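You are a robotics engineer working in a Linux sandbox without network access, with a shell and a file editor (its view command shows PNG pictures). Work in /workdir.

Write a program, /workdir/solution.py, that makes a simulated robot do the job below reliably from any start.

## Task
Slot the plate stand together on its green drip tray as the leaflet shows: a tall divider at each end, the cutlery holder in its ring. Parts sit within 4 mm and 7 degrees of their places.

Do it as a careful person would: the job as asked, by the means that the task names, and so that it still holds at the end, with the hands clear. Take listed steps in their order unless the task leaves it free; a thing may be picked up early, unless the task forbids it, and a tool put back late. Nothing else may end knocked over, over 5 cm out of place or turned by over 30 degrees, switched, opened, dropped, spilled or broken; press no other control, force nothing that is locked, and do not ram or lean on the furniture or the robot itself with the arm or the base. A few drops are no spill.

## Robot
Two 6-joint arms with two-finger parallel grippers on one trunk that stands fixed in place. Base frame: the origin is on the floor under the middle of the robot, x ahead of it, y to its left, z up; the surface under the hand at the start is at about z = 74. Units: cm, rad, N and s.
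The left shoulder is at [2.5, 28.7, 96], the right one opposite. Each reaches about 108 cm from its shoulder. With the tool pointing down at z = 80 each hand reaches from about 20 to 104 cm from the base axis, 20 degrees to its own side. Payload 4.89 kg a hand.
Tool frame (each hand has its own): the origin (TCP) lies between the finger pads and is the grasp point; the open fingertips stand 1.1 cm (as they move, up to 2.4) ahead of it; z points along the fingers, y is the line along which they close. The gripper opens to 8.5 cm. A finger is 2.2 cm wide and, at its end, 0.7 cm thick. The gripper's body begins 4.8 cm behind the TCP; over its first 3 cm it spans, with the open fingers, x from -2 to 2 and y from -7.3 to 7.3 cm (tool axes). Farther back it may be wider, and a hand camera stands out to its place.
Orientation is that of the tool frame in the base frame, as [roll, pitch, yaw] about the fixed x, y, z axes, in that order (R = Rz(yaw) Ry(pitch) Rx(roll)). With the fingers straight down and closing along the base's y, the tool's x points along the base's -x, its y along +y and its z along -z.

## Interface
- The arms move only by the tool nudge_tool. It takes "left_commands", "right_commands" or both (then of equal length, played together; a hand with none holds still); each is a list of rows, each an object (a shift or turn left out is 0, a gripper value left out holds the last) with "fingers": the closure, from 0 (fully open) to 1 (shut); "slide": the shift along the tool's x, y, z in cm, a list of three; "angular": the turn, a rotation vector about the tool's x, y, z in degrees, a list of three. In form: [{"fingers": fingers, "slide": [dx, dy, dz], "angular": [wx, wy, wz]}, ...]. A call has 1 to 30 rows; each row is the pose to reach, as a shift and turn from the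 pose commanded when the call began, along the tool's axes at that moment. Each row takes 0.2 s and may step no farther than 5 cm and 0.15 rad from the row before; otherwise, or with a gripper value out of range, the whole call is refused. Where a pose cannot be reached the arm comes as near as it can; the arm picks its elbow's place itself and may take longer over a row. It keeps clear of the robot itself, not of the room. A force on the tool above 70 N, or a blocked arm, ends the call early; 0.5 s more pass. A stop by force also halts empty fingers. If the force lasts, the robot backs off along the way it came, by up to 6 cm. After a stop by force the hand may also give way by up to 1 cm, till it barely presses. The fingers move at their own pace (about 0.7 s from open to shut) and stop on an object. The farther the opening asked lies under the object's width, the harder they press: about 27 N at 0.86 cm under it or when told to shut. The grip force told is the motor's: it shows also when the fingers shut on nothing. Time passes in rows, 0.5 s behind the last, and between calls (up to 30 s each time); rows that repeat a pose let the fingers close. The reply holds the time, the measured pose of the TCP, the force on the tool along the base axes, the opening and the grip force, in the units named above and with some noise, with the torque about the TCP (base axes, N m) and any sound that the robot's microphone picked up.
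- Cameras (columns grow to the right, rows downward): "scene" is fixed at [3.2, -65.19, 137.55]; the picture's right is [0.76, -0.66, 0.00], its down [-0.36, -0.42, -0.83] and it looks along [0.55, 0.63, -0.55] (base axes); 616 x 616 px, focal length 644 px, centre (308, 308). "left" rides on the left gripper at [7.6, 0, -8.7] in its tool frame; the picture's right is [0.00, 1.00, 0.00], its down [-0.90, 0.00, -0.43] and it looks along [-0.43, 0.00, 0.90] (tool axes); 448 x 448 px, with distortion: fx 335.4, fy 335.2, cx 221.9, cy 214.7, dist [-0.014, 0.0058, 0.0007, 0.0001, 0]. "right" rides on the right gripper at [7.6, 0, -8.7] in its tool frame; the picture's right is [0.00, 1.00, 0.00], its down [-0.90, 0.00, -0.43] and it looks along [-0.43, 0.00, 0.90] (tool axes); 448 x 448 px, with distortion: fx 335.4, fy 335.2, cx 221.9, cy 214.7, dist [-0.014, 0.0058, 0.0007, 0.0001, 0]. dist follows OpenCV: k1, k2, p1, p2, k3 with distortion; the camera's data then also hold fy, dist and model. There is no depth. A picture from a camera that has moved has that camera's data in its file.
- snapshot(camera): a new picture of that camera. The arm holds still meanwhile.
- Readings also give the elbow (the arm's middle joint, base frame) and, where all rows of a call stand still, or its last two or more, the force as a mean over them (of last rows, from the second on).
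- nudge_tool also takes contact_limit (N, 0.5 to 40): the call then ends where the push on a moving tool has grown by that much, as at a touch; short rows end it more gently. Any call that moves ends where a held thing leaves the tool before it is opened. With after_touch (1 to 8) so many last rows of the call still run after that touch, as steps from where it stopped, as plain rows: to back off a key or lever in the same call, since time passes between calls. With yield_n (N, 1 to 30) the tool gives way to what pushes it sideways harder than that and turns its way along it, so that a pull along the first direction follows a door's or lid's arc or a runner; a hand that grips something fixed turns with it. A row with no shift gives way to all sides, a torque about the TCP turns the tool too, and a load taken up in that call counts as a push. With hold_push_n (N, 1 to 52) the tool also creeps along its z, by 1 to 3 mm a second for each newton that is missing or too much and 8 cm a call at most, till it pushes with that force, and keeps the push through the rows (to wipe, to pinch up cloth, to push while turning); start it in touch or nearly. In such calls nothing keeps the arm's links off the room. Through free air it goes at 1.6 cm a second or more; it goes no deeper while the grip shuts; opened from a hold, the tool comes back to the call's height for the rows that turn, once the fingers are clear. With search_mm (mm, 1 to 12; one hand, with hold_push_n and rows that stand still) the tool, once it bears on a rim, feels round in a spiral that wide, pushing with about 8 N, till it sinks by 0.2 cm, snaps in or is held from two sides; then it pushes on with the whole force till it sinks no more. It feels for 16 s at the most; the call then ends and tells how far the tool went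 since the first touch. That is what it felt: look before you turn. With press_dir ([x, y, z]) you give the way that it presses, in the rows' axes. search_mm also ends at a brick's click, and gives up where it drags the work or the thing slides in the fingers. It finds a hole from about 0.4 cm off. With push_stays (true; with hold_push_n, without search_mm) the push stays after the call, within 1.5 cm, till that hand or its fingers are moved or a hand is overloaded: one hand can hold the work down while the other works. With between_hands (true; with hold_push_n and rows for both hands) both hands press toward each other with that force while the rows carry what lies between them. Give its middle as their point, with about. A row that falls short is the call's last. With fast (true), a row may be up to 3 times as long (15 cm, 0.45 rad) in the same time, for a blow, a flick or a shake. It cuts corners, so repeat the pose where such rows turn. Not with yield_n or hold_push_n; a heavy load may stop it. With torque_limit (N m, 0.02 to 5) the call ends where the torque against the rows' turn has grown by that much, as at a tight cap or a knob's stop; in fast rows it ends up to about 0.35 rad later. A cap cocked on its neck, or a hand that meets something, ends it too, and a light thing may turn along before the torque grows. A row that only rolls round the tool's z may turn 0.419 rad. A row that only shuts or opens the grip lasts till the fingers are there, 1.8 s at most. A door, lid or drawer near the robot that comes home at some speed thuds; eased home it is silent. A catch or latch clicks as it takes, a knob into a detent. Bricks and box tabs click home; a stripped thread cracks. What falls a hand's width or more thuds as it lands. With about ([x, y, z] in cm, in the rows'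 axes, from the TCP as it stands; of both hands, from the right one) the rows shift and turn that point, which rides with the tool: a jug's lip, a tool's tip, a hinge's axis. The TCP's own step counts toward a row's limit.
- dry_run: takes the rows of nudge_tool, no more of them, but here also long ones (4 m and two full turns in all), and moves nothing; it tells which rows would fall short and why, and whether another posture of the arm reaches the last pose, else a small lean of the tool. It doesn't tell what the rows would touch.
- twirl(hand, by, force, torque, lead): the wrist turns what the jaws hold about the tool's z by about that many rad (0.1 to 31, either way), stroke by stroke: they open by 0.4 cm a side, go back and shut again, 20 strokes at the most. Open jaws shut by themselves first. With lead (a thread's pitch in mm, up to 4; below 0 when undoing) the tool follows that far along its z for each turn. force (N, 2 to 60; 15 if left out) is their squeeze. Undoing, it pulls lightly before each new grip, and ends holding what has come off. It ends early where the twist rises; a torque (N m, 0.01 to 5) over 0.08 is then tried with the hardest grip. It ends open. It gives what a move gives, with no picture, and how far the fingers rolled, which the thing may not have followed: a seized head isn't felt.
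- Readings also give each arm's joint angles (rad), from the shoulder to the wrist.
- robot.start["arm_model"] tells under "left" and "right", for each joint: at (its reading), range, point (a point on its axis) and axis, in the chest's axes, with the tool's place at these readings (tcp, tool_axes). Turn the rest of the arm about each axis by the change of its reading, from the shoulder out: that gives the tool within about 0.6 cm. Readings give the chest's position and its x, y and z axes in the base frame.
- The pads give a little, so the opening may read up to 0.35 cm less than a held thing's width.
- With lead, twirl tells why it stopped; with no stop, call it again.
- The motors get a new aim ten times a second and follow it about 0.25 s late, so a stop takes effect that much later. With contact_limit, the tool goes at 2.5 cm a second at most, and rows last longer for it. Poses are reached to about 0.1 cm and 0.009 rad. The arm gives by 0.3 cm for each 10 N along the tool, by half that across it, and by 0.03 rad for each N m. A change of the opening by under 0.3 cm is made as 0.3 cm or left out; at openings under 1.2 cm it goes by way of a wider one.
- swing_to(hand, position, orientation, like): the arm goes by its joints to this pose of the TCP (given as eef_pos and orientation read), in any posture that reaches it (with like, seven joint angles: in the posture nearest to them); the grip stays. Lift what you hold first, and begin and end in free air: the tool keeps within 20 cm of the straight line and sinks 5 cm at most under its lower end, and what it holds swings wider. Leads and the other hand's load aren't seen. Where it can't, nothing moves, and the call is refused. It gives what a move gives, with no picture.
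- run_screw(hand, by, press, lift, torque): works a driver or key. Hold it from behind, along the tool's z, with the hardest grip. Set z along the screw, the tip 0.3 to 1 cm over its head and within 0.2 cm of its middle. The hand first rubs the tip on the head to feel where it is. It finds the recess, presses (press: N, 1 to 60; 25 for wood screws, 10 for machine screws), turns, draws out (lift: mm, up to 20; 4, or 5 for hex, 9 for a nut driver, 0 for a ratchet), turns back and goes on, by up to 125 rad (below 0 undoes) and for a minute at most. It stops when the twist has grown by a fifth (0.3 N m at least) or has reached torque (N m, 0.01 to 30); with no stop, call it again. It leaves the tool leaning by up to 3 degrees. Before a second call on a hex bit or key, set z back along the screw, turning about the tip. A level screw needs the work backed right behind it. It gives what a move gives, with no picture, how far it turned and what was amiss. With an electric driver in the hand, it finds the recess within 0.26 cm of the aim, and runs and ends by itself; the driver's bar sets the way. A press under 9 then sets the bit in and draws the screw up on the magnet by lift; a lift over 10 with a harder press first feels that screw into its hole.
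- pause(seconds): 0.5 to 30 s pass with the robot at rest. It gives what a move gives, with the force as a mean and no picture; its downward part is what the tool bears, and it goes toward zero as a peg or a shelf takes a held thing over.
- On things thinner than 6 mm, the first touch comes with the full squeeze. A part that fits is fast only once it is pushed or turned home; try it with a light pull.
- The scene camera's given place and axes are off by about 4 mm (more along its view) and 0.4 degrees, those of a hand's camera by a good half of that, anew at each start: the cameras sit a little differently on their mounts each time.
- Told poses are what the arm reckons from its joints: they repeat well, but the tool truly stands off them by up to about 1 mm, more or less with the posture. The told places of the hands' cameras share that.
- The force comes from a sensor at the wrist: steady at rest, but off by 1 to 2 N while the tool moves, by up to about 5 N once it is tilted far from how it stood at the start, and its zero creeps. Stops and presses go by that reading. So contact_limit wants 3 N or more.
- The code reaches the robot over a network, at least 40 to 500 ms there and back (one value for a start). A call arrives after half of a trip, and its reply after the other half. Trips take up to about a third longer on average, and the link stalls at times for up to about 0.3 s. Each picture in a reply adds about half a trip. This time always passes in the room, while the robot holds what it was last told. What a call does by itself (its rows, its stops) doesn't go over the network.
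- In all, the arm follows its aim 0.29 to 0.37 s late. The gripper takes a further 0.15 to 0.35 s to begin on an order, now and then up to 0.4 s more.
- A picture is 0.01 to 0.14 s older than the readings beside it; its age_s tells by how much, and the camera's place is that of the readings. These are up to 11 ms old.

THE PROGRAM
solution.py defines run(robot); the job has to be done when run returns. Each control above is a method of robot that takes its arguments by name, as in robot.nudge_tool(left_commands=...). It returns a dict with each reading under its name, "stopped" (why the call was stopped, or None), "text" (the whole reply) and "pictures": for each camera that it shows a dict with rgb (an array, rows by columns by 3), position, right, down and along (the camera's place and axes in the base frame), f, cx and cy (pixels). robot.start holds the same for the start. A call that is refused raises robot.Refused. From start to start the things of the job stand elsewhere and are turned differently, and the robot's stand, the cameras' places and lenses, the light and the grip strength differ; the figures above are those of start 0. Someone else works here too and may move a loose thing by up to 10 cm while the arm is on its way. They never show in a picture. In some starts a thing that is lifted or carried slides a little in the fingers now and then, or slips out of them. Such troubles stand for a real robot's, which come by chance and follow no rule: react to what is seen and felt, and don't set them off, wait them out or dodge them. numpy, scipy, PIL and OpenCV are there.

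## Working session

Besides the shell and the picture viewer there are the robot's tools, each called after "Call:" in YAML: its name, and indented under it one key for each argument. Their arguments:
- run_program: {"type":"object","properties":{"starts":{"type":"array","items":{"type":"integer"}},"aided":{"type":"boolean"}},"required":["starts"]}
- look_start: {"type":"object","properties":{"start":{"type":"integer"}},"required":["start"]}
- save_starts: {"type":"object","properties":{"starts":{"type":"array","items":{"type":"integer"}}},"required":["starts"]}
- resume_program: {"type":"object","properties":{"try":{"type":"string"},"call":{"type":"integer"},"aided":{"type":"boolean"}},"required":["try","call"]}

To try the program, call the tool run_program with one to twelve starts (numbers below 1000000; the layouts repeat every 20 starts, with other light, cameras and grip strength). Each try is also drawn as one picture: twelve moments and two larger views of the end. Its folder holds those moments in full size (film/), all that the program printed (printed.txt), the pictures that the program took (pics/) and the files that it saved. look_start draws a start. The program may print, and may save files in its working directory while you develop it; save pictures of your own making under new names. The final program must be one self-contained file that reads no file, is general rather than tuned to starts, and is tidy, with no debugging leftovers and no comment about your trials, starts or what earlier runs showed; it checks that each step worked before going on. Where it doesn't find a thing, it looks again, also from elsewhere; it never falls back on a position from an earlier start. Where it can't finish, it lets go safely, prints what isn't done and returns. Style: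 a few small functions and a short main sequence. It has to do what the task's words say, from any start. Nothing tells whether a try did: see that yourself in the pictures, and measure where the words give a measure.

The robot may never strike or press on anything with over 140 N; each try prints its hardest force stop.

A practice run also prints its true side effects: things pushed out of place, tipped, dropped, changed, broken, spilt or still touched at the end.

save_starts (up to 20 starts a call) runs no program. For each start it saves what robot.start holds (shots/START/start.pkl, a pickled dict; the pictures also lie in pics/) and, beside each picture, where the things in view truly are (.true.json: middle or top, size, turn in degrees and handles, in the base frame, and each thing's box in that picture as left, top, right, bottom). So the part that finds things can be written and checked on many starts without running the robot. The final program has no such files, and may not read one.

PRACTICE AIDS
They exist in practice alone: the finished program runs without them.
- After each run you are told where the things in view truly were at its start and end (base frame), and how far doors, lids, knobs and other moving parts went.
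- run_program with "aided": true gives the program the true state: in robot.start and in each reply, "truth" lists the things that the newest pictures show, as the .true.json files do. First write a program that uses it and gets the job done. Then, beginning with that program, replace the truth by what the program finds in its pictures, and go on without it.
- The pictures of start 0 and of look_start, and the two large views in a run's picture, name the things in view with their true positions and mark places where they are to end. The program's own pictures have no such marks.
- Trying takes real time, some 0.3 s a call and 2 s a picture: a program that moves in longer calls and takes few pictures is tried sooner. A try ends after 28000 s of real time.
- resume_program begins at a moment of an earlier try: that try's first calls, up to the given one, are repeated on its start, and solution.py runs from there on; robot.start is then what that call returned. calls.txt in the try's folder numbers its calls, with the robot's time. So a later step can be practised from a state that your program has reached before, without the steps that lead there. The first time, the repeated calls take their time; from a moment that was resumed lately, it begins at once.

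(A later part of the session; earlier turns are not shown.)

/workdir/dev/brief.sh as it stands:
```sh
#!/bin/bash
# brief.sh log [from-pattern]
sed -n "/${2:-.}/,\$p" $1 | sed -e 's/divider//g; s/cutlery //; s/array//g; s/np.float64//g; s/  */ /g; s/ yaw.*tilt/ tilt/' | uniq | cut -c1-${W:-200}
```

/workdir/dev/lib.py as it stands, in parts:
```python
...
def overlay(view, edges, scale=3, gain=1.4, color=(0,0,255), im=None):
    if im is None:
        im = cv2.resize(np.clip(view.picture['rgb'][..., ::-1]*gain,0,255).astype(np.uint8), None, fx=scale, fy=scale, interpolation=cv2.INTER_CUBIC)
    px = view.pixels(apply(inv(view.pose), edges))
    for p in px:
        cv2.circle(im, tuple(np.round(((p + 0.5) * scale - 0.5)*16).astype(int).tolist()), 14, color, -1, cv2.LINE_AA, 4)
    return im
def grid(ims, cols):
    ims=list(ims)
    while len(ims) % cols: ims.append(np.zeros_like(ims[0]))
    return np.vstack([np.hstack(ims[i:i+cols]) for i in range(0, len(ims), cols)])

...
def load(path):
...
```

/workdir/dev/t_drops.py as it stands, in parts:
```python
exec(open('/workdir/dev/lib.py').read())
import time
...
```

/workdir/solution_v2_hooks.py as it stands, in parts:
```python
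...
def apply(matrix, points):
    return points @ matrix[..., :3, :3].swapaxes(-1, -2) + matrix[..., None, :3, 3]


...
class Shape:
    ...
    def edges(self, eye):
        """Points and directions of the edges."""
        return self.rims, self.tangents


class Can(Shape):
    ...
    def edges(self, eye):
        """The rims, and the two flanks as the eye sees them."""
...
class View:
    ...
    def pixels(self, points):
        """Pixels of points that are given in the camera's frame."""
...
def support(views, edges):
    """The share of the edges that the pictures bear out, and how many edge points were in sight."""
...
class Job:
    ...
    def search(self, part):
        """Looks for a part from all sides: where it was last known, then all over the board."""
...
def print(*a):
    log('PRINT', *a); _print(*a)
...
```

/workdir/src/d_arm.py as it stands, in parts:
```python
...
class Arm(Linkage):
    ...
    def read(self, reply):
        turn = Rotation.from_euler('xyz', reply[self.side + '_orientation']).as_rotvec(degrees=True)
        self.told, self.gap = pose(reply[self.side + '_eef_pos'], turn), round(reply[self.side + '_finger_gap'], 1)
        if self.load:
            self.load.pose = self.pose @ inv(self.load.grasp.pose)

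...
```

Call:
run_program:
  starts: [40,41,42,43,44,45,46,47,48,49,50,51]

```text
start 40: the program ran to its end; ended at 796 s after 344 calls; force stops 0; side effects: none; picture: runs/017_start40/film.png
truly, at the start (base frame, cm): slotted rail middle [50.3, -7.0, 77.4], turned -90.0 degrees; slotted rail middle [45.8, -7.0, 77.4], turned -90.0 degrees; low divider middle [61.8, 29.0, 78.9], turned -90.0 degrees; low divider middle [61.8, 26.0, 78.9], turned -90.0 degrees; low divider middle [61.8, 23.0, 78.9], turned -90.0 degrees; low divider middle [61.8, 20.0, 78.9], turned -90.0 degrees; low divider middle [61.8, 17.0, 78.9], turned -90.0 degrees; low divider middle [61.8, 14.0, 78.9], turned -90.0 degrees; tall divider middle [65.8, -29.5, 80.9], turned -90.0 degrees; tall divider middle [65.8, -34.0, 80.9], turned -90.0 degrees; cutlery holder middle [44.5, -34.9, 79.9], turned -4.0 degrees; plate stand board middle [59.8, -7.0, 75.9], turned -90.0 degrees; drip tray middle [63.8, -7.0, 76.1], turned -90.0 degrees; plate stand leaflet middle [95.9, 13.6, 87.3], turned -96.0 degrees
truly, at the end (base frame, cm): slotted rail middle [68.3, -3.4, 77.8], turned -90.0 degrees; slotted rail middle [59.3, -3.3, 77.8], turned -90.0 degrees; low divider middle [63.9, 4.1, 80.1], turned -90.0 degrees; low divider middle [63.9, 1.1, 80.1], turned -90.0 degrees; low divider middle [63.8, -1.9, 80.1], turned -91.0 degrees; low divider middle [63.8, -4.9, 80.1], turned -90.0 degrees; low divider middle [63.8, -7.9, 80.1], turned -90.0 degrees; low divider middle [63.8, -10.9, 80.1], turned -91.0 degrees; tall divider middle [63.9, 7.2, 82.1], turned -90.0 degrees; tall divider middle [63.8, -13.9, 82.1], turned -90.0 degrees; cutlery holder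 middle [63.8, -20.3, 80.3], turned 71.0 degrees
The plate stand is complete.

start 41: the program ran to its end; ended at 699 s after 349 calls; force stops 0; side effects: none; picture: runs/017_start41/film.png
truly, at the start (base frame, cm): slotted rail middle [60.3, 3.0, 77.4], turned -90.0 degrees; slotted rail middle [55.8, 3.0, 77.4], turned -90.0 degrees; low divider middle [71.8, 39.0, 78.9], turned -90.0 degrees; low divider middle [71.8, 36.0, 78.9], turned -90.0 degrees; low divider middle [71.8, 33.0, 78.9], turned -90.0 degrees; low divider middle [71.8, 30.0, 78.9], turned -90.0 degrees; low divider middle [71.8, 27.0, 78.9], turned -90.0 degrees; low divider middle [71.8, 24.0, 78.9], turned -90.0 degrees; tall divider middle [75.8, -19.5, 80.9], turned -90.0 degrees; tall divider middle [75.8, -24.0, 80.9], turned -90.0 degrees; cutlery holder middle [63.1, -19.7, 79.9], turned 84.0 degrees; plate stand board middle [69.8, 3.0, 75.9], turned -90.0 degrees; drip tray middle [73.8, 3.0, 76.1], turned -90.0 degrees
truly, at the end (base frame, cm): slotted rail middle [78.2, 6.5, 77.8], turned -90.0 degrees; slotted rail middle [69.2, 6.5, 77.8], turned -90.0 degrees; low divider middle [73.7, 14.0, 80.1], turned -90.0 degrees; low divider middle [73.7, 11.0, 80.1], turned -90.0 degrees; low divider middle [73.7, 8.0, 80.1], turned -90.0 degrees; low divider middle [73.7, 5.0, 80.1], turned -90.0 degrees; low divider middle [73.7, 2.0, 80.1], turned -90.0 degrees; low divider middle [73.7, -1.0, 80.1], turned -90.0 degrees; tall divider middle [73.8, 17.0, 82.1], turned -90.0 degrees; tall divider middle [73.7, -4.0, 82.1], turned -90.0 degrees; cutlery holder middle [73.7, -10.4, 80.3], turned 130.0 degrees
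The plate stand is complete.

start 42: the program ran to its end; ended at 729 s after 363 calls; force stops 0; side effects: none; picture: runs/017_start42/film.png
truly, at the start (base frame, cm): slotted rail middle [65.3, -17.0, 77.4], turned -90.0 degrees; slotted rail middle [60.8, -17.0, 77.4], turned -90.0 degrees; low divider middle [76.8, 19.0, 78.9], turned -90.0 degrees; low divider middle [76.8, 16.0, 78.9], turned -90.0 degrees; low divider middle [76.8, 13.0, 78.9], turned -90.0 degrees; low divider middle [76.8, 10.0, 78.9], turned -90.0 degrees; low divider middle [76.8, 7.0, 78.9], turned -90.0 degrees; low divider middle [76.8, 4.0, 78.9], turned -90.0 degrees; tall divider middle [80.8, -39.5, 80.9], turned -90.0 degrees; tall divider middle [80.8, -44.0, 80.9], turned -90.0 degrees; cutlery holder middle [62.6, -40.5, 79.9], turned -41.0 degrees; plate stand board middle [74.8, -17.0, 75.9], turned -90.0 degrees; drip tray middle [78.8, -17.0, 76.1], turned -90.0 degrees
truly, at the end (base frame, cm): slotted rail middle [83.3, -13.1, 77.8], turned -89.0 degrees; slotted rail middle [74.3, -13.2, 77.8], turned -89.0 degrees; low divider middle [78.7, -5.7, 80.1], turned -89.0 degrees; low divider middle [78.7, -8.7, 80.1], turned -89.0 degrees; low divider middle [78.7, -11.7, 80.1], turned -89.0 degrees; low divider middle [78.8, -14.7, 80.1], turned -89.0 degrees; low divider middle [78.8, -17.7, 80.1], turned -89.0 degrees; low divider middle [78.9, -20.7, 80.1], turned -89.0 degrees; tall divider middle [78.7, -2.7, 82.1], turned -89.0 degrees; tall divider middle [78.9, -23.7, 82.1], turned -89.0 degrees; cutlery holder middle [79.0, -30.0, 80.3], turned -87.0 degrees
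The plate stand is complete.

start 43: the program ran to its end; ended at 746 s after 348 calls; force stops 0; side effects: none; picture: runs/017_start43/film.png
truly, at the start (base frame, cm): slotted rail middle [55.3, -7.0, 77.4], turned -90.0 degrees; slotted rail middle [50.8, -7.0, 77.4], turned -90.0 degrees; low divider middle [66.8, 29.0, 78.9], turned -90.0 degrees; low divider middle [66.8, 26.0, 78.9], turned -90.0 degrees; low divider middle [66.8, 23.0, 78.9], turned -90.0 degrees; low divider middle [66.8, 20.0, 78.9], turned -90.0 degrees; low divider middle [66.8, 17.0, 78.9], turned -90.0 degrees; low divider middle [66.8, 14.0, 78.9], turned -90.0 degrees; tall divider middle [70.8, -29.5, 80.9], turned -90.0 degrees; tall divider middle [70.8, -34.0, 80.9], turned -90.0 degrees; cutlery holder middle [50.2, -36.7, 79.9], turned 149.0 degrees; plate stand board middle [64.8, -7.0, 75.9], turned -90.0 degrees; drip tray middle [68.8, -7.0, 76.1], turned -90.0 degrees
truly, at the end (base frame, cm): slotted rail middle [73.3, -3.4, 77.8], turned -90.0 degrees; slotted rail middle [64.3, -3.4, 77.8], turned -90.0 degrees; low divider middle [68.8, 4.1, 80.1], turned -90.0 degrees; low divider middle [68.7, 1.1, 80.1], turned -90.0 degrees; low divider middle [68.8, -1.9, 80.1], turned -90.0 degrees; low divider middle [68.8, -4.9, 80.1], turned -90.0 degrees; low divider middle [68.8, -7.9, 80.1], turned -91.0 degrees; low divider middle [68.8, -10.9, 80.1], turned -90.0 degrees; tall divider middle [68.8, 7.1, 82.1], turned -90.0 degrees; tall divider middle [68.8, -13.9, 82.1], turned -90.0 degrees; cutlery holder middle [68.7, -20.3, 80.3], turned -145.0 degrees
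The plate stand is complete.

start 44: the program ran to its end; ended at 665 s after 345 calls; force stops 0; side effects: none; picture: runs/017_start44/film.png
truly, at the start (base frame, cm): slotted rail middle [50.3, -12.0, 77.4], turned -90.0 degrees; slotted rail middle [45.8, -12.0, 77.4], turned -90.0 degrees; low divider middle [61.8, 24.0, 78.9], turned -90.0 degrees; low divider middle [61.8, 21.0, 78.9], turned -90.0 degrees; low divider middle [61.8, 18.0, 78.9], turned -90.0 degrees; low divider middle [61.8, 15.0, 78.9], turned -90.0 degrees; low divider middle [61.8, 12.0, 78.9], turned -90.0 degrees; low divider middle [61.8, 9.0, 78.9], turned -90.0 degrees; tall divider middle [65.8, -34.5, 80.9], turned -90.0 degrees; tall divider middle [65.8, -39.0, 80.9], turned -90.0 degrees; cutlery holder middle [53.7, -46.7, 79.9], turned -126.0 degrees; plate stand board middle [59.8, -12.0, 75.9], turned -90.0 degrees; drip tray middle [63.8, -12.0, 76.1], turned -90.0 degrees; plate stand leaflet middle [95.3, 7.7, 87.3], turned -94.0 degrees
truly, at the end (base frame, cm): slotted rail middle [68.3, -8.4, 77.8], turned -90.0 degrees; slotted rail middle [59.3, -8.4, 77.8], turned -90.0 degrees; low divider middle [63.8, -0.8, 80.1], turned -90.0 degrees; low divider middle [63.8, -3.9, 80.1], turned -90.0 degrees; low divider middle [63.9, -6.9, 80.1], turned -90.0 degrees; low divider middle [63.8, -9.9, 80.1], turned -90.0 degrees; low divider middle [63.9, -12.8, 80.1], turned -90.0 degrees; low divider middle [63.8, -15.9, 80.1], turned -90.0 degrees; tall divider middle [63.8, 2.2, 82.1], turned -90.0 degrees; tall divider middle [63.9, -18.9, 82.1], turned -90.0 degrees; cutlery holder middle [63.8, -25.3, 80.3], turned -36.0 degrees
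The plate stand is complete.

start 45: the program ran to its end; ended at 698 s after 336 calls; force stops 0; side effects: none; picture: runs/017_start45/film.png
truly, at the start (base frame, cm): slotted rail middle [55.3, -7.0, 77.4], turned -90.0 degrees; slotted rail middle [50.8, -7.0, 77.4], turned -90.0 degrees; low divider middle [66.8, 29.0, 78.9], turned -90.0 degrees; low divider middle [66.8, 26.0, 78.9], turned -90.0 degrees; low divider middle [66.8, 23.0, 78.9], turned -90.0 degrees; low divider middle [66.8, 20.0, 78.9], turned -90.0 degrees; low divider middle [66.8, 17.0, 78.9], turned -90.0 degrees; low divider middle [66.8, 14.0, 78.9], turned -90.0 degrees; tall divider middle [70.8, -29.5, 80.9], turned -90.0 degrees; tall divider middle [70.8, -34.0, 80.9], turned -90.0 degrees; cutlery holder middle [51.9, -38.0, 79.9], turned -171.0 degrees; plate stand board middle [64.8, -7.0, 75.9], turned -90.0 degrees; drip tray middle [68.8, -7.0, 76.1], turned -90.0 degrees
truly, at the end (base frame, cm): slotted rail middle [73.4, -3.5, 77.8], turned -90.0 degrees; slotted rail middle [64.3, -3.5, 77.8], turned -90.0 degrees; low divider middle [68.9, 4.0, 80.1], turned -90.0 degrees; low divider middle [68.9, 1.0, 80.1], turned -90.0 degrees; low divider middle [68.9, -2.0, 80.1], turned -90.0 degrees; low divider middle [68.9, -5.0, 80.1], turned -90.0 degrees; low divider middle [68.8, -8.0, 80.1], turned -90.0 degrees; low divider middle [68.8, -11.0, 80.1], turned -90.0 degrees; tall divider middle [68.8, 7.0, 82.1], turned -90.0 degrees; tall divider middle [68.8, -14.0, 82.1], turned -90.0 degrees; cutlery holder middle [68.8, -20.3, 80.3], turned -101.0 degrees
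The plate stand is complete.

start 46: the program ran to its end; ended at 705 s after 335 calls; force stops 0; side effects: none; picture: runs/017_start46/film.png
truly, at the start (base frame, cm): slotted rail middle [45.3, 3.0, 77.4], turned -90.0 degrees; slotted rail middle [40.8, 3.0, 77.4], turned -90.0 degrees; low divider middle [56.8, 39.0, 78.9], turned -90.0 degrees; low divider middle [56.8, 36.0, 78.9], turned -90.0 degrees; low divider middle [56.8, 33.0, 78.9], turned -90.0 degrees; low divider middle [56.8, 30.0, 78.9], turned -90.0 degrees; low divider middle [56.8, 27.0, 78.9], turned -90.0 degrees; low divider middle [56.8, 24.0, 78.9], turned -90.0 degrees; tall divider middle [60.8, -19.5, 80.9], turned -90.0 degrees; tall divider middle [60.8, -24.0, 80.9], turned -90.0 degrees; cutlery holder middle [42.1, -27.7, 79.9], turned 38.0 degrees; drip tray middle [58.8, 3.0, 76.1], turned -90.0 degrees; plate stand board middle [54.8, 3.0, 75.9], turned -90.0 degrees; plate stand leaflet middle [89.4, 21.6, 87.3], turned -78.0 degrees
truly, at the end (base frame, cm): slotted rail middle [63.3, 6.6, 77.8], turned -90.0 degrees; slotted rail middle [54.3, 6.7, 77.8], turned -90.0 degrees; low divider middle [58.8, 14.2, 80.1], turned -90.0 degrees; low divider middle [58.9, 11.1, 80.1], turned -90.0 degrees; low divider middle [58.8, 8.1, 80.1], turned -90.0 degrees; low divider middle [58.8, 5.2, 80.1], turned -90.0 degrees; low divider middle [58.9, 2.2, 80.1], turned -90.0 degrees; low divider middle [58.8, -0.9, 80.1], turned -90.0 degrees; tall divider middle [58.8, 17.2, 82.1], turned -90.0 degrees; tall divider middle [58.9, -3.8, 82.1], turned -90.0 degrees; cutlery holder middle [58.8, -10.4, 80.3], turned 100.0 degrees
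The plate stand is complete.

start 47: the program ran to its end; ended at 730 s after 373 calls; force stops 0; side effects: none; picture: runs/017_start47/film.png
truly, at the start (base frame, cm): slotted rail middle [55.3, -17.0, 77.4], turned -90.0 degrees; slotted rail middle [50.8, -17.0, 77.4], turned -90.0 degrees; low divider middle [66.8, 19.0, 78.9], turned -90.0 degrees; low divider middle [66.8, 16.0, 78.9], turned -90.0 degrees; low divider middle [66.8, 13.0, 78.9], turned -90.0 degrees; low divider middle [66.8, 10.0, 78.9], turned -90.0 degrees; low divider middle [66.8, 7.0, 78.9], turned -90.0 degrees; low divider middle [66.8, 4.0, 78.9], turned -90.0 degrees; tall divider middle [70.8, -39.5, 80.9], turned -90.0 degrees; tall divider middle [70.8, -44.0, 80.9], turned -90.0 degrees; cutlery holder middle [52.9, -44.9, 79.9], turned -14.0 degrees; drip tray middle [68.8, -17.0, 76.1], turned -90.0 degrees; plate stand board middle [64.8, -17.0, 75.9], turned -90.0 degrees
truly, at the end (base frame, cm): slotted rail middle [73.3, -13.3, 77.8], turned -90.0 degrees; slotted rail middle [64.3, -13.3, 77.8], turned -90.0 degrees; low divider middle [68.7, -5.8, 80.1], turned -90.0 degrees; low divider middle [68.8, -8.8, 80.1], turned -90.0 degrees; low divider middle [68.8, -11.8, 80.1], turned -90.0 degrees; low divider middle [68.7, -14.8, 80.1], turned -90.0 degrees; low divider middle [68.8, -17.8, 80.1], turned -90.0 degrees; low divider middle [68.8, -20.8, 80.1], turned -90.0 degrees; tall divider middle [68.7, -2.8, 82.1], turned -90.0 degrees; tall divider middle [68.8, -23.8, 82.1], turned -90.0 degrees; cutlery holder middle [68.7, -30.2, 80.3], turned -60.0 degrees
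the cutlery holder is not where it was; trying again
The plate stand is complete.

start 48: the program ran to its end; ended at 763 s after 353 calls; force stops 0; side effects: none; picture: runs/017_start48/film.png
truly, at the start (base frame, cm): slotted rail middle [55.3, -17.0, 77.4], turned -90.0 degrees; slotted rail middle [50.8, -17.0, 77.4], turned -90.0 degrees; low divider middle [66.8, 19.0, 78.9], turned -90.0 degrees; low divider middle [66.8, 16.0, 78.9], turned -90.0 degrees; low divider middle [66.8, 13.0, 78.9], turned -90.0 degrees; low divider middle [66.8, 10.0, 78.9], turned -90.0 degrees; low divider middle [66.8, 7.0, 78.9], turned -90.0 degrees; low divider middle [66.8, 4.0, 78.9], turned -90.0 degrees; tall divider middle [70.8, -39.5, 80.9], turned -90.0 degrees; tall divider middle [70.8, -44.0, 80.9], turned -90.0 degrees; cutlery holder middle [48.6, -48.2, 79.9], turned 18.0 degrees; drip tray middle [68.8, -17.0, 76.1], turned -90.0 degrees; plate stand board middle [64.8, -17.0, 75.9], turned -90.0 degrees
truly, at the end (base frame, cm): slotted rail middle [73.4, -13.2, 77.8], turned -90.0 degrees; slotted rail middle [64.4, -13.3, 77.8], turned -90.0 degrees; low divider middle [68.8, -5.8, 80.1], turned -90.0 degrees; low divider middle [68.8, -8.8, 80.1], turned -90.0 degrees; low divider middle [68.9, -11.8, 80.1], turned -90.0 degrees; low divider middle [68.9, -14.7, 80.1], turned -90.0 degrees; low divider middle [68.9, -17.8, 80.1], turned -89.0 degrees; low divider middle [68.9, -20.8, 80.1], turned -90.0 degrees; tall divider middle [68.9, -2.7, 82.1], turned -90.0 degrees; tall divider middle [68.9, -23.8, 82.1], turned -90.0 degrees; cutlery holder middle [69.0, -30.2, 80.3], turned -16.0 degrees
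The plate stand is complete.

start 49: the program ran to its end; ended at 737 s after 374 calls; force stops 0; side effects: none; picture: runs/017_start49/film.png
truly, at the start (base frame, cm): slotted rail middle [50.3, -12.0, 77.4], turned -90.0 degrees; slotted rail middle [45.8, -12.0, 77.4], turned -90.0 degrees; low divider middle [61.8, 24.0, 78.9], turned -90.0 degrees; low divider middle [61.8, 21.0, 78.9], turned -90.0 degrees; low divider middle [61.8, 18.0, 78.9], turned -90.0 degrees; low divider middle [61.8, 15.0, 78.9], turned -90.0 degrees; low divider middle [61.8, 12.0, 78.9], turned -90.0 degrees; low divider middle [61.8, 9.0, 78.9], turned -90.0 degrees; tall divider middle [65.8, -34.5, 80.9], turned -90.0 degrees; tall divider middle [65.8, -39.0, 80.9], turned -90.0 degrees; cutlery holder middle [47.4, -34.9, 79.9], turned -21.0 degrees; plate stand board middle [59.8, -12.0, 75.9], turned -90.0 degrees; drip tray middle [63.8, -12.0, 76.1], turned -90.0 degrees; plate stand leaflet middle [94.7, 12.7, 87.3], turned -89.0 degrees
truly, at the end (base frame, cm): slotted rail middle [68.3, -8.4, 77.8], turned -90.0 degrees; slotted rail middle [59.3, -8.4, 77.8], turned -90.0 degrees; low divider middle [63.8, -0.9, 80.1], turned -90.0 degrees; low divider middle [63.8, -3.9, 80.1], turned -90.0 degrees; low divider middle [63.8, -6.9, 80.1], turned -90.0 degrees; low divider middle [63.8, -9.9, 80.1], turned -90.0 degrees; low divider middle [63.8, -12.9, 80.1], turned -90.0 degrees; low divider middle [63.8, -15.9, 80.1], turned -90.0 degrees; tall divider middle [63.8, 2.1, 82.1], turned -90.0 degrees; tall divider middle [63.8, -18.9, 82.1], turned -90.0 degrees; cutlery holder middle [63.7, -25.3, 80.3], turned 44.0 degrees
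The plate stand is complete.

start 50: the program ran to its end; ended at 679 s after 332 calls; force stops 0; side effects: none; picture: runs/017_start50/film.png
truly, at the start (base frame, cm): slotted rail middle [50.3, -17.0, 77.4], turned -90.0 degrees; slotted rail middle [45.8, -17.0, 77.4], turned -90.0 degrees; low divider middle [61.8, 19.0, 78.9], turned -90.0 degrees; low divider middle [61.8, 16.0, 78.9], turned -90.0 degrees; low divider middle [61.8, 13.0, 78.9], turned -90.0 degrees; low divider middle [61.8, 10.0, 78.9], turned -90.0 degrees; low divider middle [61.8, 7.0, 78.9], turned -90.0 degrees; low divider middle [61.8, 4.0, 78.9], turned -90.0 degrees; tall divider middle [65.8, -39.5, 80.9], turned -90.0 degrees; tall divider middle [65.8, -44.0, 80.9], turned -90.0 degrees; cutlery holder middle [44.3, -47.4, 79.9], turned -56.0 degrees; drip tray middle [63.8, -17.0, 76.1], turned -90.0 degrees; plate stand board middle [59.8, -17.0, 75.9], turned -90.0 degrees; plate stand leaflet middle [95.0, 2.3, 87.3], turned -102.0 degrees
truly, at the end (base frame, cm): slotted rail middle [68.2, -13.3, 77.8], turned -90.0 degrees; slotted rail middle [59.2, -13.2, 77.8], turned -90.0 degrees; low divider middle [63.7, -5.8, 80.1], turned -90.0 degrees; low divider middle [63.7, -8.7, 80.1], turned -90.0 degrees; low divider middle [63.7, -11.8, 80.1], turned -90.0 degrees; low divider middle [63.7, -14.7, 80.1], turned -90.0 degrees; low divider middle [63.7, -17.7, 80.1], turned -90.0 degrees; low divider middle [63.7, -20.7, 80.1], turned -90.0 degrees; tall divider middle [63.8, -2.8, 82.1], turned -90.0 degrees; tall divider middle [63.7, -23.8, 82.1], turned -90.0 degrees; cutlery holder middle [63.7, -30.1, 80.3], turned -83.0 degrees
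The plate stand is complete.

start 51: the program ran to its end; ended at 719 s after 371 calls; force stops 0; side effects: none; picture: runs/017_start51/film.png
truly, at the start (base frame, cm): slotted rail middle [65.3, -12.0, 77.4], turned -90.0 degrees; slotted rail middle [60.8, -12.0, 77.4], turned -90.0 degrees; low divider middle [76.8, 24.0, 78.9], turned -90.0 degrees; low divider middle [76.8, 21.0, 78.9], turned -90.0 degrees; low divider middle [76.8, 18.0, 78.9], turned -90.0 degrees; low divider middle [76.8, 15.0, 78.9], turned -90.0 degrees; low divider middle [76.8, 12.0, 78.9], turned -90.0 degrees; low divider middle [76.8, 9.0, 78.9], turned -90.0 degrees; tall divider middle [80.8, -34.5, 80.9], turned -90.0 degrees; tall divider middle [80.8, -39.0, 80.9], turned -90.0 degrees; cutlery holder middle [63.9, -44.2, 79.9], turned -161.0 degrees; plate stand board middle [74.8, -12.0, 75.9], turned -90.0 degrees; drip tray middle [78.8, -12.0, 76.1], turned -90.0 degrees
truly, at the end (base frame, cm): slotted rail middle [83.3, -8.3, 77.8], turned -90.0 degrees; slotted rail middle [74.3, -8.2, 77.8], turned -90.0 degrees; low divider middle [78.8, -0.7, 80.1], turned -90.0 degrees; low divider middle [78.8, -3.8, 80.1], turned -90.0 degrees; low divider middle [78.8, -6.8, 80.1], turned -90.0 degrees; low divider middle [78.8, -9.8, 80.1], turned -90.0 degrees; low divider middle [78.8, -12.7, 80.1], turned -90.0 degrees; low divider middle [78.8, -15.7, 80.1], turned -90.0 degrees; tall divider middle [78.8, 2.2, 82.1], turned -90.0 degrees; tall divider middle [78.8, -18.7, 82.1], turned -90.0 degrees; cutlery holder middle [78.7, -25.2, 80.3], turned -82.0 degrees
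the low divider slipped out of the left hand; trying again
The plate stand is complete.
```

```bash
cd /workdir; cp solution.py solution_v2_hooks.py; grep -H "SLIP\|FEEL\|REJECTED\|short\|PRINT.*again\|hardest\|blocked" runs/017_*/log.txt | sed 's/runs.017_//; s/.log.txt//' | cut -c1-210; grep -h cpu runs/017_*/log.txt | tr '\n' ' '; echo; W=170 dev/brief.sh runs/017_start51/log.txt SLIP | head -8; grep -h "best.*n=9" runs/017_*/log.txt | python -c "
import sys,re,numpy as np
for l in sys.stdin:
    m=re.search(r'best (\w+).*ev=(-?\d+) share=([\d.]+) moved \[(.*?)\] ([\d.]+)deg',l)
    v=np.array([float(x) for x in m[4].split()])
    if abs(v[2])>0.25 or float(m[5])>2 or float(m[3])<0.58 or abs(v[:2]).max()>0.35: print(l[:130].strip())
"
```

```text
start42:[184 370s]    short right [0.42 0.26] posture [ 26.   0.   0. -26.] span [77.57]
start42:[230 463s]    FEEL {'stopped': 'stopped in row 1 (right hand): it sank and bears again, or is held from two sides; the commanded pose is now the measured one', 'the right tool went since the first touch
start42:[346 679s]    best cutlery holder n=9 views=2 ev=24 share=0.50 moved [ 0.03  0.15 -0.34] 1.0deg  REJECTED
start42:[352 708s]    FEEL {'the right tool went since the first touch': '[-0.11, 0.1, 0.18]'}
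start47:[330 646s]    best cutlery holder n=1 views=1 ev=-27 share=0.07 moved [-0.02  0.01  0.  ] 0.1deg  REJECTED
start47:[330 646s] PRINT the cutlery holder is not where it was; trying again
start48:[335 724s]    short left [0.41 0.54] posture [-26. -16. -25. -55.] span [70.06]
start48:[337 725s]    best cutlery holder n=9 views=2 ev=23 share=0.49 moved [ 0.05  0.09 -0.35] 1.0deg  REJECTED
start48:[343 742s]    FEEL {'stopped': 'stopped in row 1 (right hand): it sank and bears again, or is held from two sides; the commanded pose is now the measured one', 'the right tool went since the first touch
start49:[181 369s]    short right [0.46 0.41] posture [ 32.   0.   0. -32.] span [67.39]
start50:[321 658s]    FEEL {'stopped': 'stopped in row 1 (right hand): it sank and bears again, or is held from two sides; the commanded pose is now the measured one', 'the right tool went since the first touch
start51:[272 530s] SLIP at [-32.74  -1.88   4.08] [69. 69. 69.] since lift 2.5
start51:[272 530s] PRINT the low divider slipped out of the left hand; trying again
[344 795s] cpu 27.349557349 [349 699s] cpu 27.802155867 [363 729s] cpu 29.138642054 [348 746s] cpu 26.474094229 [345 665s] cpu 27.755032784 [336 698s] cpu 27.892224298 [335 705s] cpu 26.912592522 [373 730s] cpu 31.212693409 [353 763s] cpu 28.377473208 [374 737s] cpu 27.620489674 [332 679s] cpu 27.313848266 [371 719s] cpu 31.333965785 
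[272 530s] SLIP at [-32.74 -1.88 4.08] [69. 69. 69.] since lift 2.5
[272 530s] PRINT the low slipped out of the left hand; trying again
[285 551s] best low n=13 views=6 ev=349 share=0.84 moved [ 0.09 -0.02 -0. ] 179.8deg 
[285 551s] detect low 6 views [-32.91 -2.02 -0. ] [ 69. -69. -70.] 3.1s
[286 557s] take low left w 0.8 tip [0. 3.9 0. ] z [-0. 0.27 -0.96] posture [ -7. -16. 2. 6.] cost 0.48
[288 560s] best low n=1 views=1 ev=47 share=0.90 moved [ 0.02 -0.08 -0. ] 0.0deg 
[297 579s] best low n=9 views=2 ev=62 share=0.68 moved [-0.1 0.12 -0.02] 0.2deg 
[302 590s] withdraw left part at [-8.09 -0. 2.77] gap 0.8
[218 437s]    best low divider n=9 views=2 ev=80 share=0.78 moved [ 0.03 -0.06 -1.16] 0.3deg
[304 610s]    best low divider n=9 views=2 ev=79 share=0.75 moved [-0.01 -0.17 -0.71] 0.6deg
[286 572s]    best low divider n=9 views=2 ev=38 share=0.53 moved [-0.01 -0.13  0.04] 0.5deg
[346 679s]    best cutlery holder n=9 views=2 ev=24 share=0.50 moved [ 0.03  0.15 -0.34] 1.0deg  REJECTED
[280 596s]    best low divider n=9 views=2 ev=59 share=0.66 moved [ 0.03 -0.14 -0.42] 0.6deg
[291 608s]    best low divider n=9 views=2 ev=72 share=0.71 moved [-0.01 -0.37  0.12] 0.5deg
[293 615s]    best low divider n=9 views=2 ev=85 share=0.78 moved [ 0.08 -0.45  0.1 ] 0.4deg
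[337 725s]    best cutlery holder n=9 views=2 ev=23 share=0.49 moved [ 0.05  0.09 -0.35] 1.0deg  REJECTED
[315 643s]    best cutlery holder n=9 views=2 ev=37 share=0.60 moved [-0.02  0.1  -0.3 ] 0.8deg
[132 251s]    best tall divider n=9 views=2 ev=84 share=0.76 moved [ 0.2   0.14 -2.2 ] 1.2deg
[163 319s]    best low divider n=9 views=2 ev=82 share=0.77 moved [ 0.05  0.08 -1.93] 0.6deg
```

View /workdir/runs/017_start42/film.png

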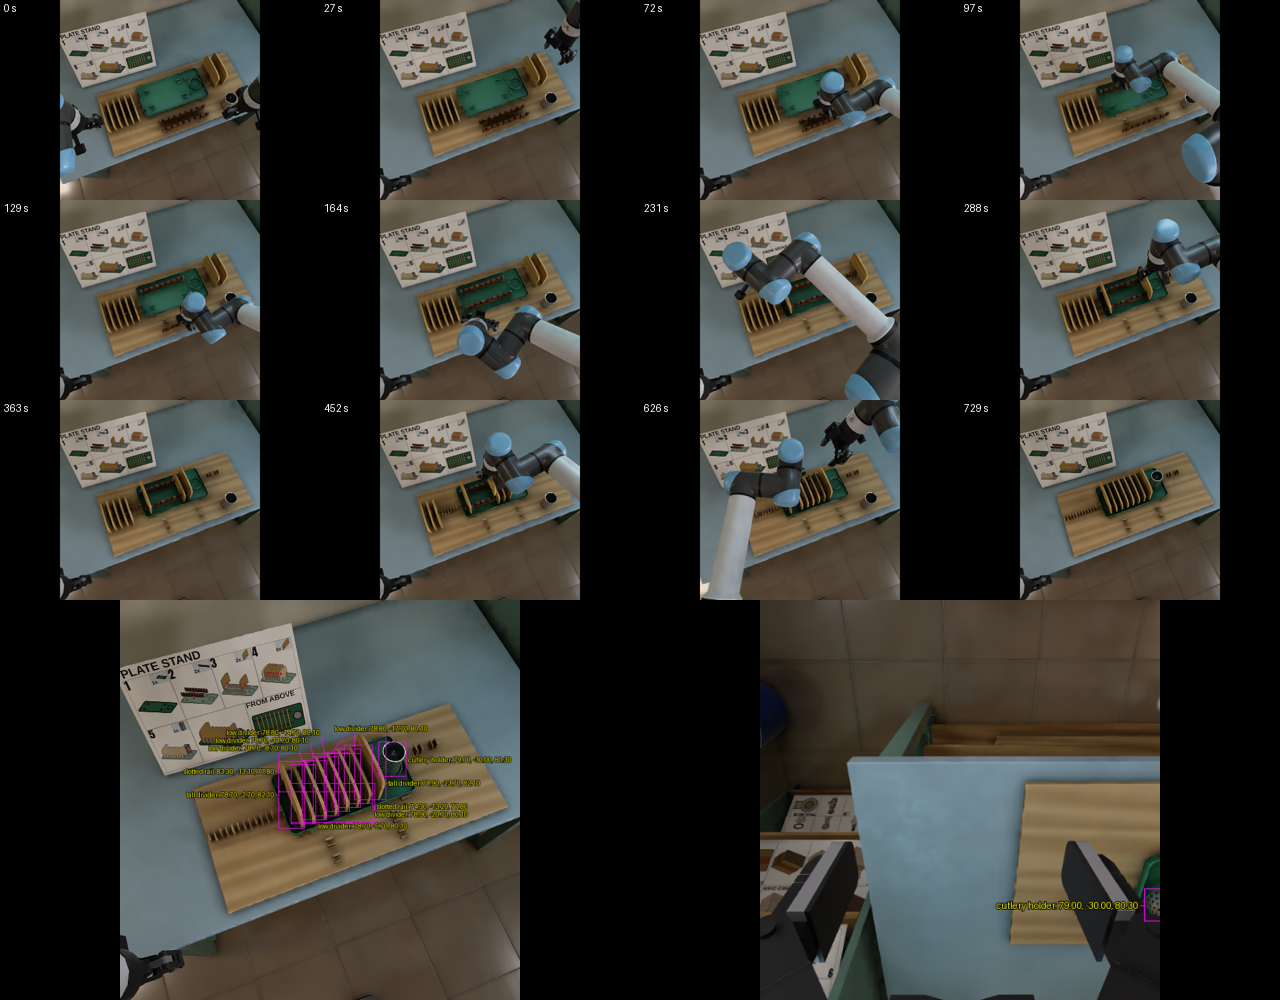

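```bash
cd /workdir; ls runs/017_start42/fit* runs/017_start48/fit* runs/017_start50/fit*; W=260 dev/brief.sh runs/017_start42/log.txt '^\[21[0-9] ' | sed -n '1,12p'; W=260 dev/brief.sh runs/017_start42/log.txt '===== cutlery'; cat > dev/v_fit.py <<'E'
exec(open('/workdir/dev/lib.py').read())
ims=[]
for f in sys.argv[1:]:
    shape, guesses, views, others, result = load(f)
    for v in views:
        e = v.edges([(shape, result)], others)
        px = v.pixels(apply(inv(v.pose), apply(result, shape.middle[None])))[0]
        im = overlay(v, e[0], scale=3)
        c = np.clip((px*3).astype(int), 300, 448*3-300)
        ims.append(im[c[1]-300:c[1]+300, c[0]-300:c[0]+300])
        print(f, support([v],[e]))
cv2.imwrite('/workdir/dev/out.png', grid(ims, 2))
E
python dev/v_fit.py runs/017_start42/fit_0346.pkl runs/017_start48/fit_0337.pkl
```

```text
runs/017_start42/fit_0286.pkl
runs/017_start42/fit_0316.pkl
runs/017_start42/fit_0346.pkl
runs/017_start48/fit_0337.pkl
runs/017_start50/fit_0315.pkl
[211 422s] take low right w 0.8 tip [-0. 3.9 -0. ] z [-0. 0.14 -0.99] posture [ 29. -7. -4. -29.] cost 0.39
[214 428s] best low n=1 views=1 ev=38 share=0.86 moved [0.08 0.04 0. ] 0.2deg 
[224 448s] best low n=9 views=2 ev=69 share=0.71 moved [-0.11 0.04 -0.02] 1.1deg 
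[229 459s] note {'stopped': 'touch'}
[230 463s] FEEL {'stopped': 'stopped in row 1 (right hand): it sank and bears again, or is held from two sides; the commanded pose is now the measured one', 'the right tool went since the first touch': '[0.11, 0.02, -1.49]'}
[230 463s] withdraw right part at [-2.08 0.12 1.25] gap 0.8
[238 475s] best low n=2 views=3 ev=163 share=0.80 moved [-0. -0.01 0.02] 0.3deg 
[238 475s] ===== low [-5.1 0. 1.2]
[240 482s] take low right w 0.8 tip [-0. 3.9 -0. ] z [-0. 0.14 -0.99] posture [ 31. -7. -4. -30.] cost 0.39
[243 489s] best low n=1 views=1 ev=37 share=0.86 moved [ 0.12 -0.01 0. ] 0.2deg 
[254 510s] best low n=9 views=2 ev=83 share=0.80 moved [-0.08 0.07 0.02] 0.8deg 
[259 522s] withdraw right part at [-5.01 0.04 1.29] gap 0.8
[330 648s] ===== holder [13.3 0. 0.4]
[332 655s] take holder right w 5.8 tip [ 0. -0. 4.55] z [ 0. 0.01 -1. ] posture [-12. -0. 0. -1.] cost 0.40
[334 658s] best holder n=1 views=1 ev=48 share=0.70 moved [ 0.04 -0.02 -0.03] 1.0deg 
[346 679s] align right 1 False [ 78.93 -16.74 75.11] [ 0.02 0.02 -89.96]
[346 679s] best holder n=9 views=2 ev=24 share=0.50 moved [ 0.03 0.15 -0.34] 1.0deg REJECTED
[351 689s] note {'stopped': 'touch'}
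[352 708s] FEEL {'the right tool went since the first touch': '[-0.11, 0.1, 0.18]'}
[352 708s] withdraw right part at [13.28 0.05 0.61] gap 5.8
[360 722s] best holder n=2 views=3 ev=113 share=0.66 moved [-0.05 0.03 -0.03] 1.8deg 
[363 729s] PRINT The plate stand is complete.
[363 729s] cpu 29.138642054
runs/017_start42/fit_0346.pkl (np.float64(0.4270893645206295), np.float64(79.75865301005783))
runs/017_start42/fit_0346.pkl (np.float64(0.6364496784099438), np.float64(42.0635639073795))
runs/017_start48/fit_0337.pkl (np.float64(0.4359018591753085), np.float64(78.0030461389236))
runs/017_start48/fit_0337.pkl (np.float64(0.6095560873720917), np.float64(40.12371475362884))
```

View /workdir/dev/out.png

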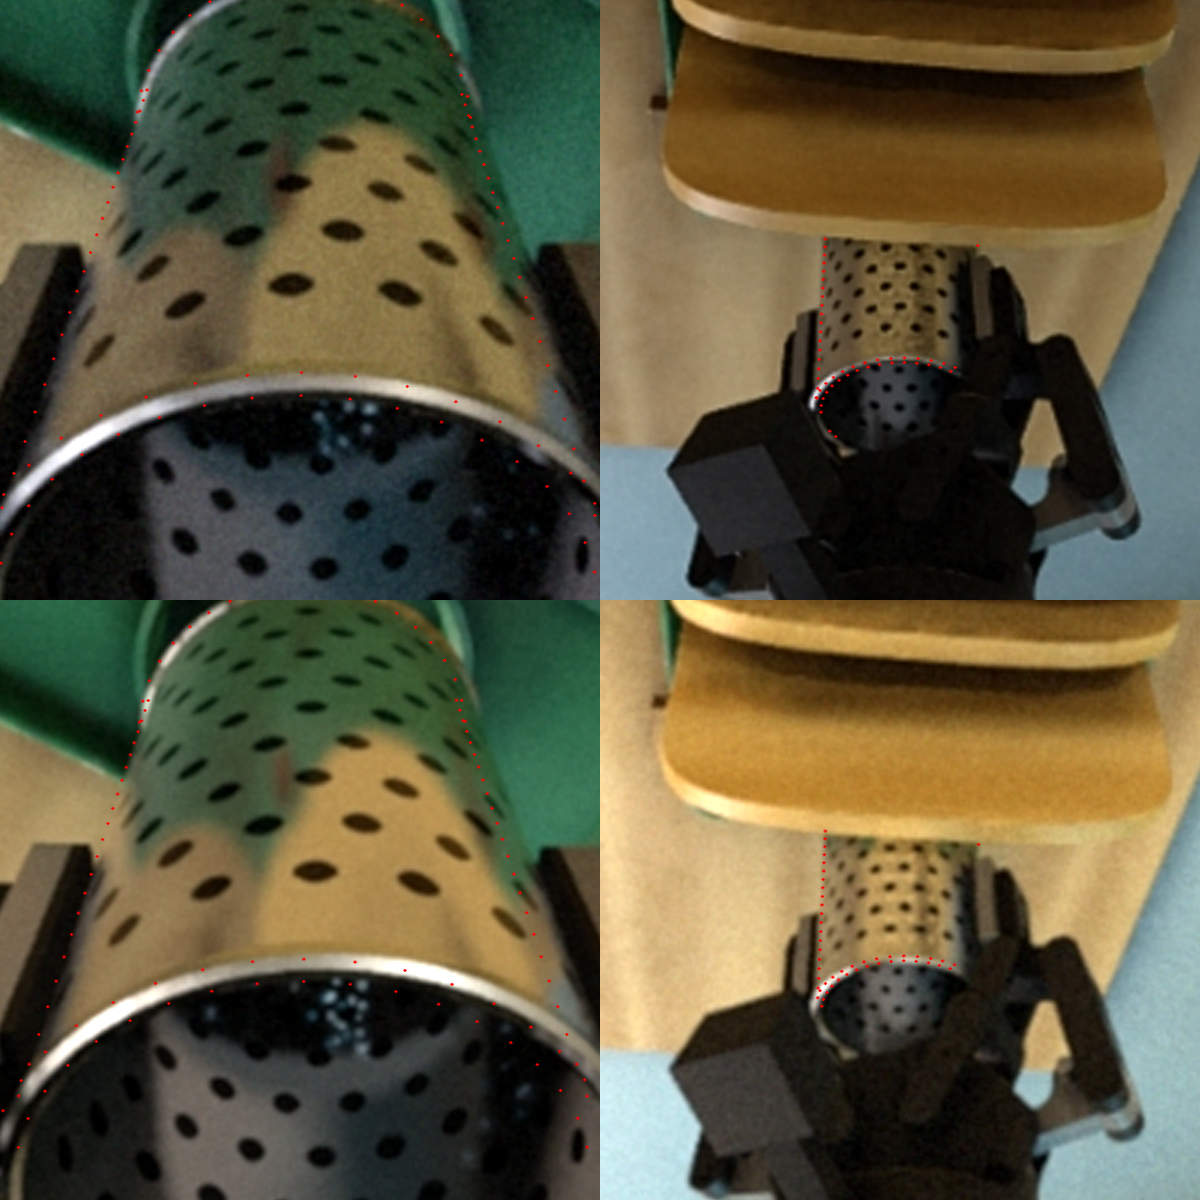

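```bash
cd /workdir; grep -v dry runs/015_start9/log.txt > /tmp/l9.txt; W=170 dev/brief.sh /tmp/l9.txt 'DROP' | grep -v "align\|drop plan" | head -42; echo; grep -h "take\|SLIP\|DROP" runs/016_start12/log.txt runs/016_start16/log.txt | grep -v "z \[ *-\?0\. .*-1\.\]\|-0\.9[5-9]\]" | cut -c1-150
```

```text
[120 201s] DROP tall [-4.25 0.51 6.44] [69. 69. 70.]
[122 204s] PRINT the tall slipped out of the right hand; trying again
[143 228s] best tall n=12 views=6 ev=379 share=0.75 moved [-0.46 -0.19 -0.41] 177.6deg ERR [-0.09 -0.06 -0.04] tilt 28 
[143 228s] detect tall 6 views [ 1.78 -0.01 2.92] [ 89. -89. -54.] ERR [-0.09 -0.06 -0.04] tilt 28 3.5s
[145 236s] plan tall ('left', 'w', 0.8, 'tip', ([ 0. , 6.9, -0. ]), 'z', ([ 0.46, 0. , -0.89]), 'x', ([ 0., -1., -0.]), 0.3) 0.3s
[148 242s] best tall n=1 views=1 ev=62 share=0.83 moved [ 0.04 -0.03 -0. ] 0.2deg ERR [-0.12 -0.11 -0.04] tilt 28 
[160 264s] best tall n=6 views=2 ev=80 share=0.74 moved [-0.17 -0.06 -0.04] 0.3deg ERR [-0.09 -0.16 -0.11] tilt 0 
[165 276s] withdraw left part at [-14.05 0.02 1.3 ] gap 0.8
[178 295s] best tall n=2 views=3 ev=232 share=0.84 moved [-0.03 0.01 -0.02] 179.7deg ERR [-0.11 -0.08 -0.13] tilt 0 
[178 295s] ===== tall [6.9 0. 1.2]
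[181 301s] plan tall ('right', 'w', 0.8, 'tip', ([ 0. , 6.9, -0. ]), 'z', ([-0., -0., -1.]), 'x', ([-0., -1., 0.]), 0.3) 0.2s
[184 306s] best tall n=1 views=1 ev=40 share=0.92 moved [ 0.02 -0.08 0. ] 0.1deg ERR [-0.1 0. -0.1] tilt 0 
[190 321s] DROP tall [15.83 0.8 6.46] [69. 70. 70.]
[192 324s] PRINT the tall slipped out of the right hand; trying again
[211 345s] best tall n=12 views=6 ev=580 share=0.82 moved [-0.24 -0.06 -0.62] 2.0deg ERR [-0.05 -0.11 -0.11] tilt 90 
[211 345s] detect tall 6 views [20.57 1.46 2.22] [ 130. -124. -0.] ERR [-0.05 -0.11 -0.11] tilt 90 2.6s
[212 351s] plan tall None 1.2s
[213 351s] plan tall ('right', 'w', 7.9, 'tip', ([-0. , 0.45, 0.2 ]), 'z', ([-0.01, 0. , -1. ]), 'x', ([ 1. , 0.04, -0.01]), 5.95) 1.0s
[216 359s] best tall n=1 views=1 ev=92 share=0.89 moved [-0.03 -0.04 0.02] 0.2deg ERR [-0.07 -0.07 -0.1 ] tilt 90 
[222 370s] plan tall ('left', 'w', 0.8, 'tip', ([0. , 6.9, 0. ]), 'z', ([ 1., 0., -0.]), 'x', ([-0., -1., -0.]), 0.3) 0.2s
[229 382s] best tall n=6 views=2 ev=86 share=0.74 moved [ 0.02 -0.03 -0.02] 0.4deg ERR [-0.13 -0.03 -0.07] tilt 89 
[585 387s] plan tall ('left', 'w', 0.8, 'tip', ([1.5, 8.9, 0. ]), 'z', ([ 0.49, 0.87, -0.01]), 'x', ([ 0.87, -0.49, -0.01]), 1.7) 1.7s
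[589 507s] withdraw right part at [ 5.81 -10.06 22.08] gap 7.9
[598 524s] best tall n=6 views=2 ev=119 share=0.82 moved [-0.35 0.07 -0.19] 1.7deg ERR [ 0.02 0.1 -0.2 ] tilt 0 
[604 538s] note {'stopped': 'touch'}
[604 538s] withdraw left part at [6.85 0.07 2.85] gap 0.8
[614 549s] best tall n=2 views=3 ev=213 share=0.90 moved [ 0.19 -0. 1.29] 178.2deg ERR [ 0.01 -0.07 -0.25] tilt 6 
[616 554s] plan tall ('right', 'w', 0.8, 'tip', ([-0. , 6.9, 0. ]), 'z', ([ 0. , 0.11, -0.99]), 'x', ([-0.03, -0.99, -0.11]), 0.3) 0.3s
[619 559s] best tall n=1 views=1 ev=39 share=0.92 moved [-0.07 -0.2 0. ] 0.1deg ERR [-0.19 -0.01 -0.25] tilt 6 
[631 580s] best tall n=6 views=2 ev=87 share=0.79 moved [ 0.15 0.17 -0.01] 0.3deg ERR [-0.06 -0.08 -0.13] tilt 0 
[635 590s] note {'stopped': 'touch'}
[635 590s] withdraw right part at [6.93 0.02 4.07] gap 0.8
[646 606s] best tall n=2 views=3 ev=207 share=0.73 moved [ 0.08 -0.07 2.94] 179.9deg ERR [-0.13 -0.12 -0.08] tilt 3 
[649 612s] plan tall ('right', 'w', 0.8, 'tip', ([ 0. , 6.9, -0. ]), 'z', ([ 0.05, 0. , -1. ]), 'x', ([-0., -1., -0.]), 0.3) 0.3s
[652 618s] best tall n=1 views=1 ev=41 share=0.92 moved [-0.08 -0.05 0. ] 0.1deg ERR [-0.19 -0.04 -0.07] tilt 3 
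[662 636s] best tall n=6 views=2 ev=90 share=0.81 moved [ 0.14 0.17 -0.07] 0.1deg ERR [ 0.01 -0.09 -0.09] tilt 0 
[667 647s] note {'stopped': 'touch'}
[667 647s] withdraw right part at [ 6.97 -0.07 4.13] gap 0.8
[679 665s] best tall n=2 views=3 ev=230 share=0.78 moved [ 0.17 -0.15 2.97] 179.9deg ERR [-0.12 -0.07 -0.05] tilt 3 
[682 671s] plan tall ('right', 'w', 0.8, 'tip', ([0. , 6.9, 0. ]), 'z', ([ 0.05, 0. , -1. ]), 'x', ([ 0., -1., -0.]), 0.3) 0.3s
[685 677s] best tall n=1 views=1 ev=39 share=0.92 moved [ 0. -0.05 0. ] 0.0deg ERR [-0.17 -0.07 -0.05] tilt 3 
[695 695s] best tall n=6 views=2 ev=90 share=0.81 moved [ 0.13 0.04 -0.05] 0.4deg ERR [-0.05 -0.04 -0.13] tilt 0 

[182 332s] DROP tall divider [15.68  0.92  7.2 ] [70. 69. 69.]
[221 404s] take tall divider left w 0.8 tip [0.  6.9 0. ] z [ 0.9  -0.   -0.43] posture [ -4.  -8. -64.   9.] cost 0.30
[296 550s] DROP low divider [-24.1   -1.7   15.33] [69. 70. 69.]
[321 596s] take low divider right w 0.8 tip [ 0.   3.9 -0. ] z [-0.01  0.   -1.  ] posture [ 34.  -0.   0. -34.] cost 0.20
[351 657s] take low divider right w 0.8 tip [-6.   2.4 -0. ] z [-0.38  0.42 -0.83] posture [ 32. -34.   6. -39.] cost 3.66
[391 739s] DROP low divider [-4.64 -0.13 15.29] [69. 70. 69.]
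[414 784s] take low divider left w 7.9 tip [0.   0.45 0.2 ] z [-0.01  0.   -1.  ] posture [-28.   0.   1. -61.] cost 5.65
[426 815s] take low divider right w 0.8 tip [0.  3.9 0. ] z [-0.9   0.   -0.44] posture [  5.  -9.  63. -10.] cost 0.20
[472 903s] DROP low divider [-5.09 -0.01 15.07] [69. 70. 69.]
[575 1095s] DROP cutlery holder [13.42  0.23  8.92] [  0.   0. -15.]
[132 238s] DROP tall divider [7.88 1.15 7.12] [69. 70. 70.]
[155 279s] take tall divider right w 0.8 tip [-0.   6.9 -0. ] z [ 0.93 -0.   -0.36] posture [ 24.  46. -58. -51.] cost 0.30
[240 458s] DROP low divider [-6.07 -0.74 15.22] [70. 69. 69.]
[307 589s] DROP low divider [ 0.86  0.   15.27] [69. 69. 69.]
[400 763s] DROP low divider [-33.01  -1.88  15.26] [69. 69. 69.]
[418 798s] take low divider left w 0.8 tip [-0.   3.9  0. ] z [ 0.   -0.01 -1.  ] posture [-7.  0. -0.  7.] cost 0.20
[488 937s] DROP cutlery holder [13.25 -0.02  4.98] [  0.  -0. -60.]
[506 974s] take cutlery holder right w 5.8 tip [-0.    0.    4.55] z [-0.07  0.05 -1.  ] posture [-1. -3.  4.  6.] cost 0.40
```

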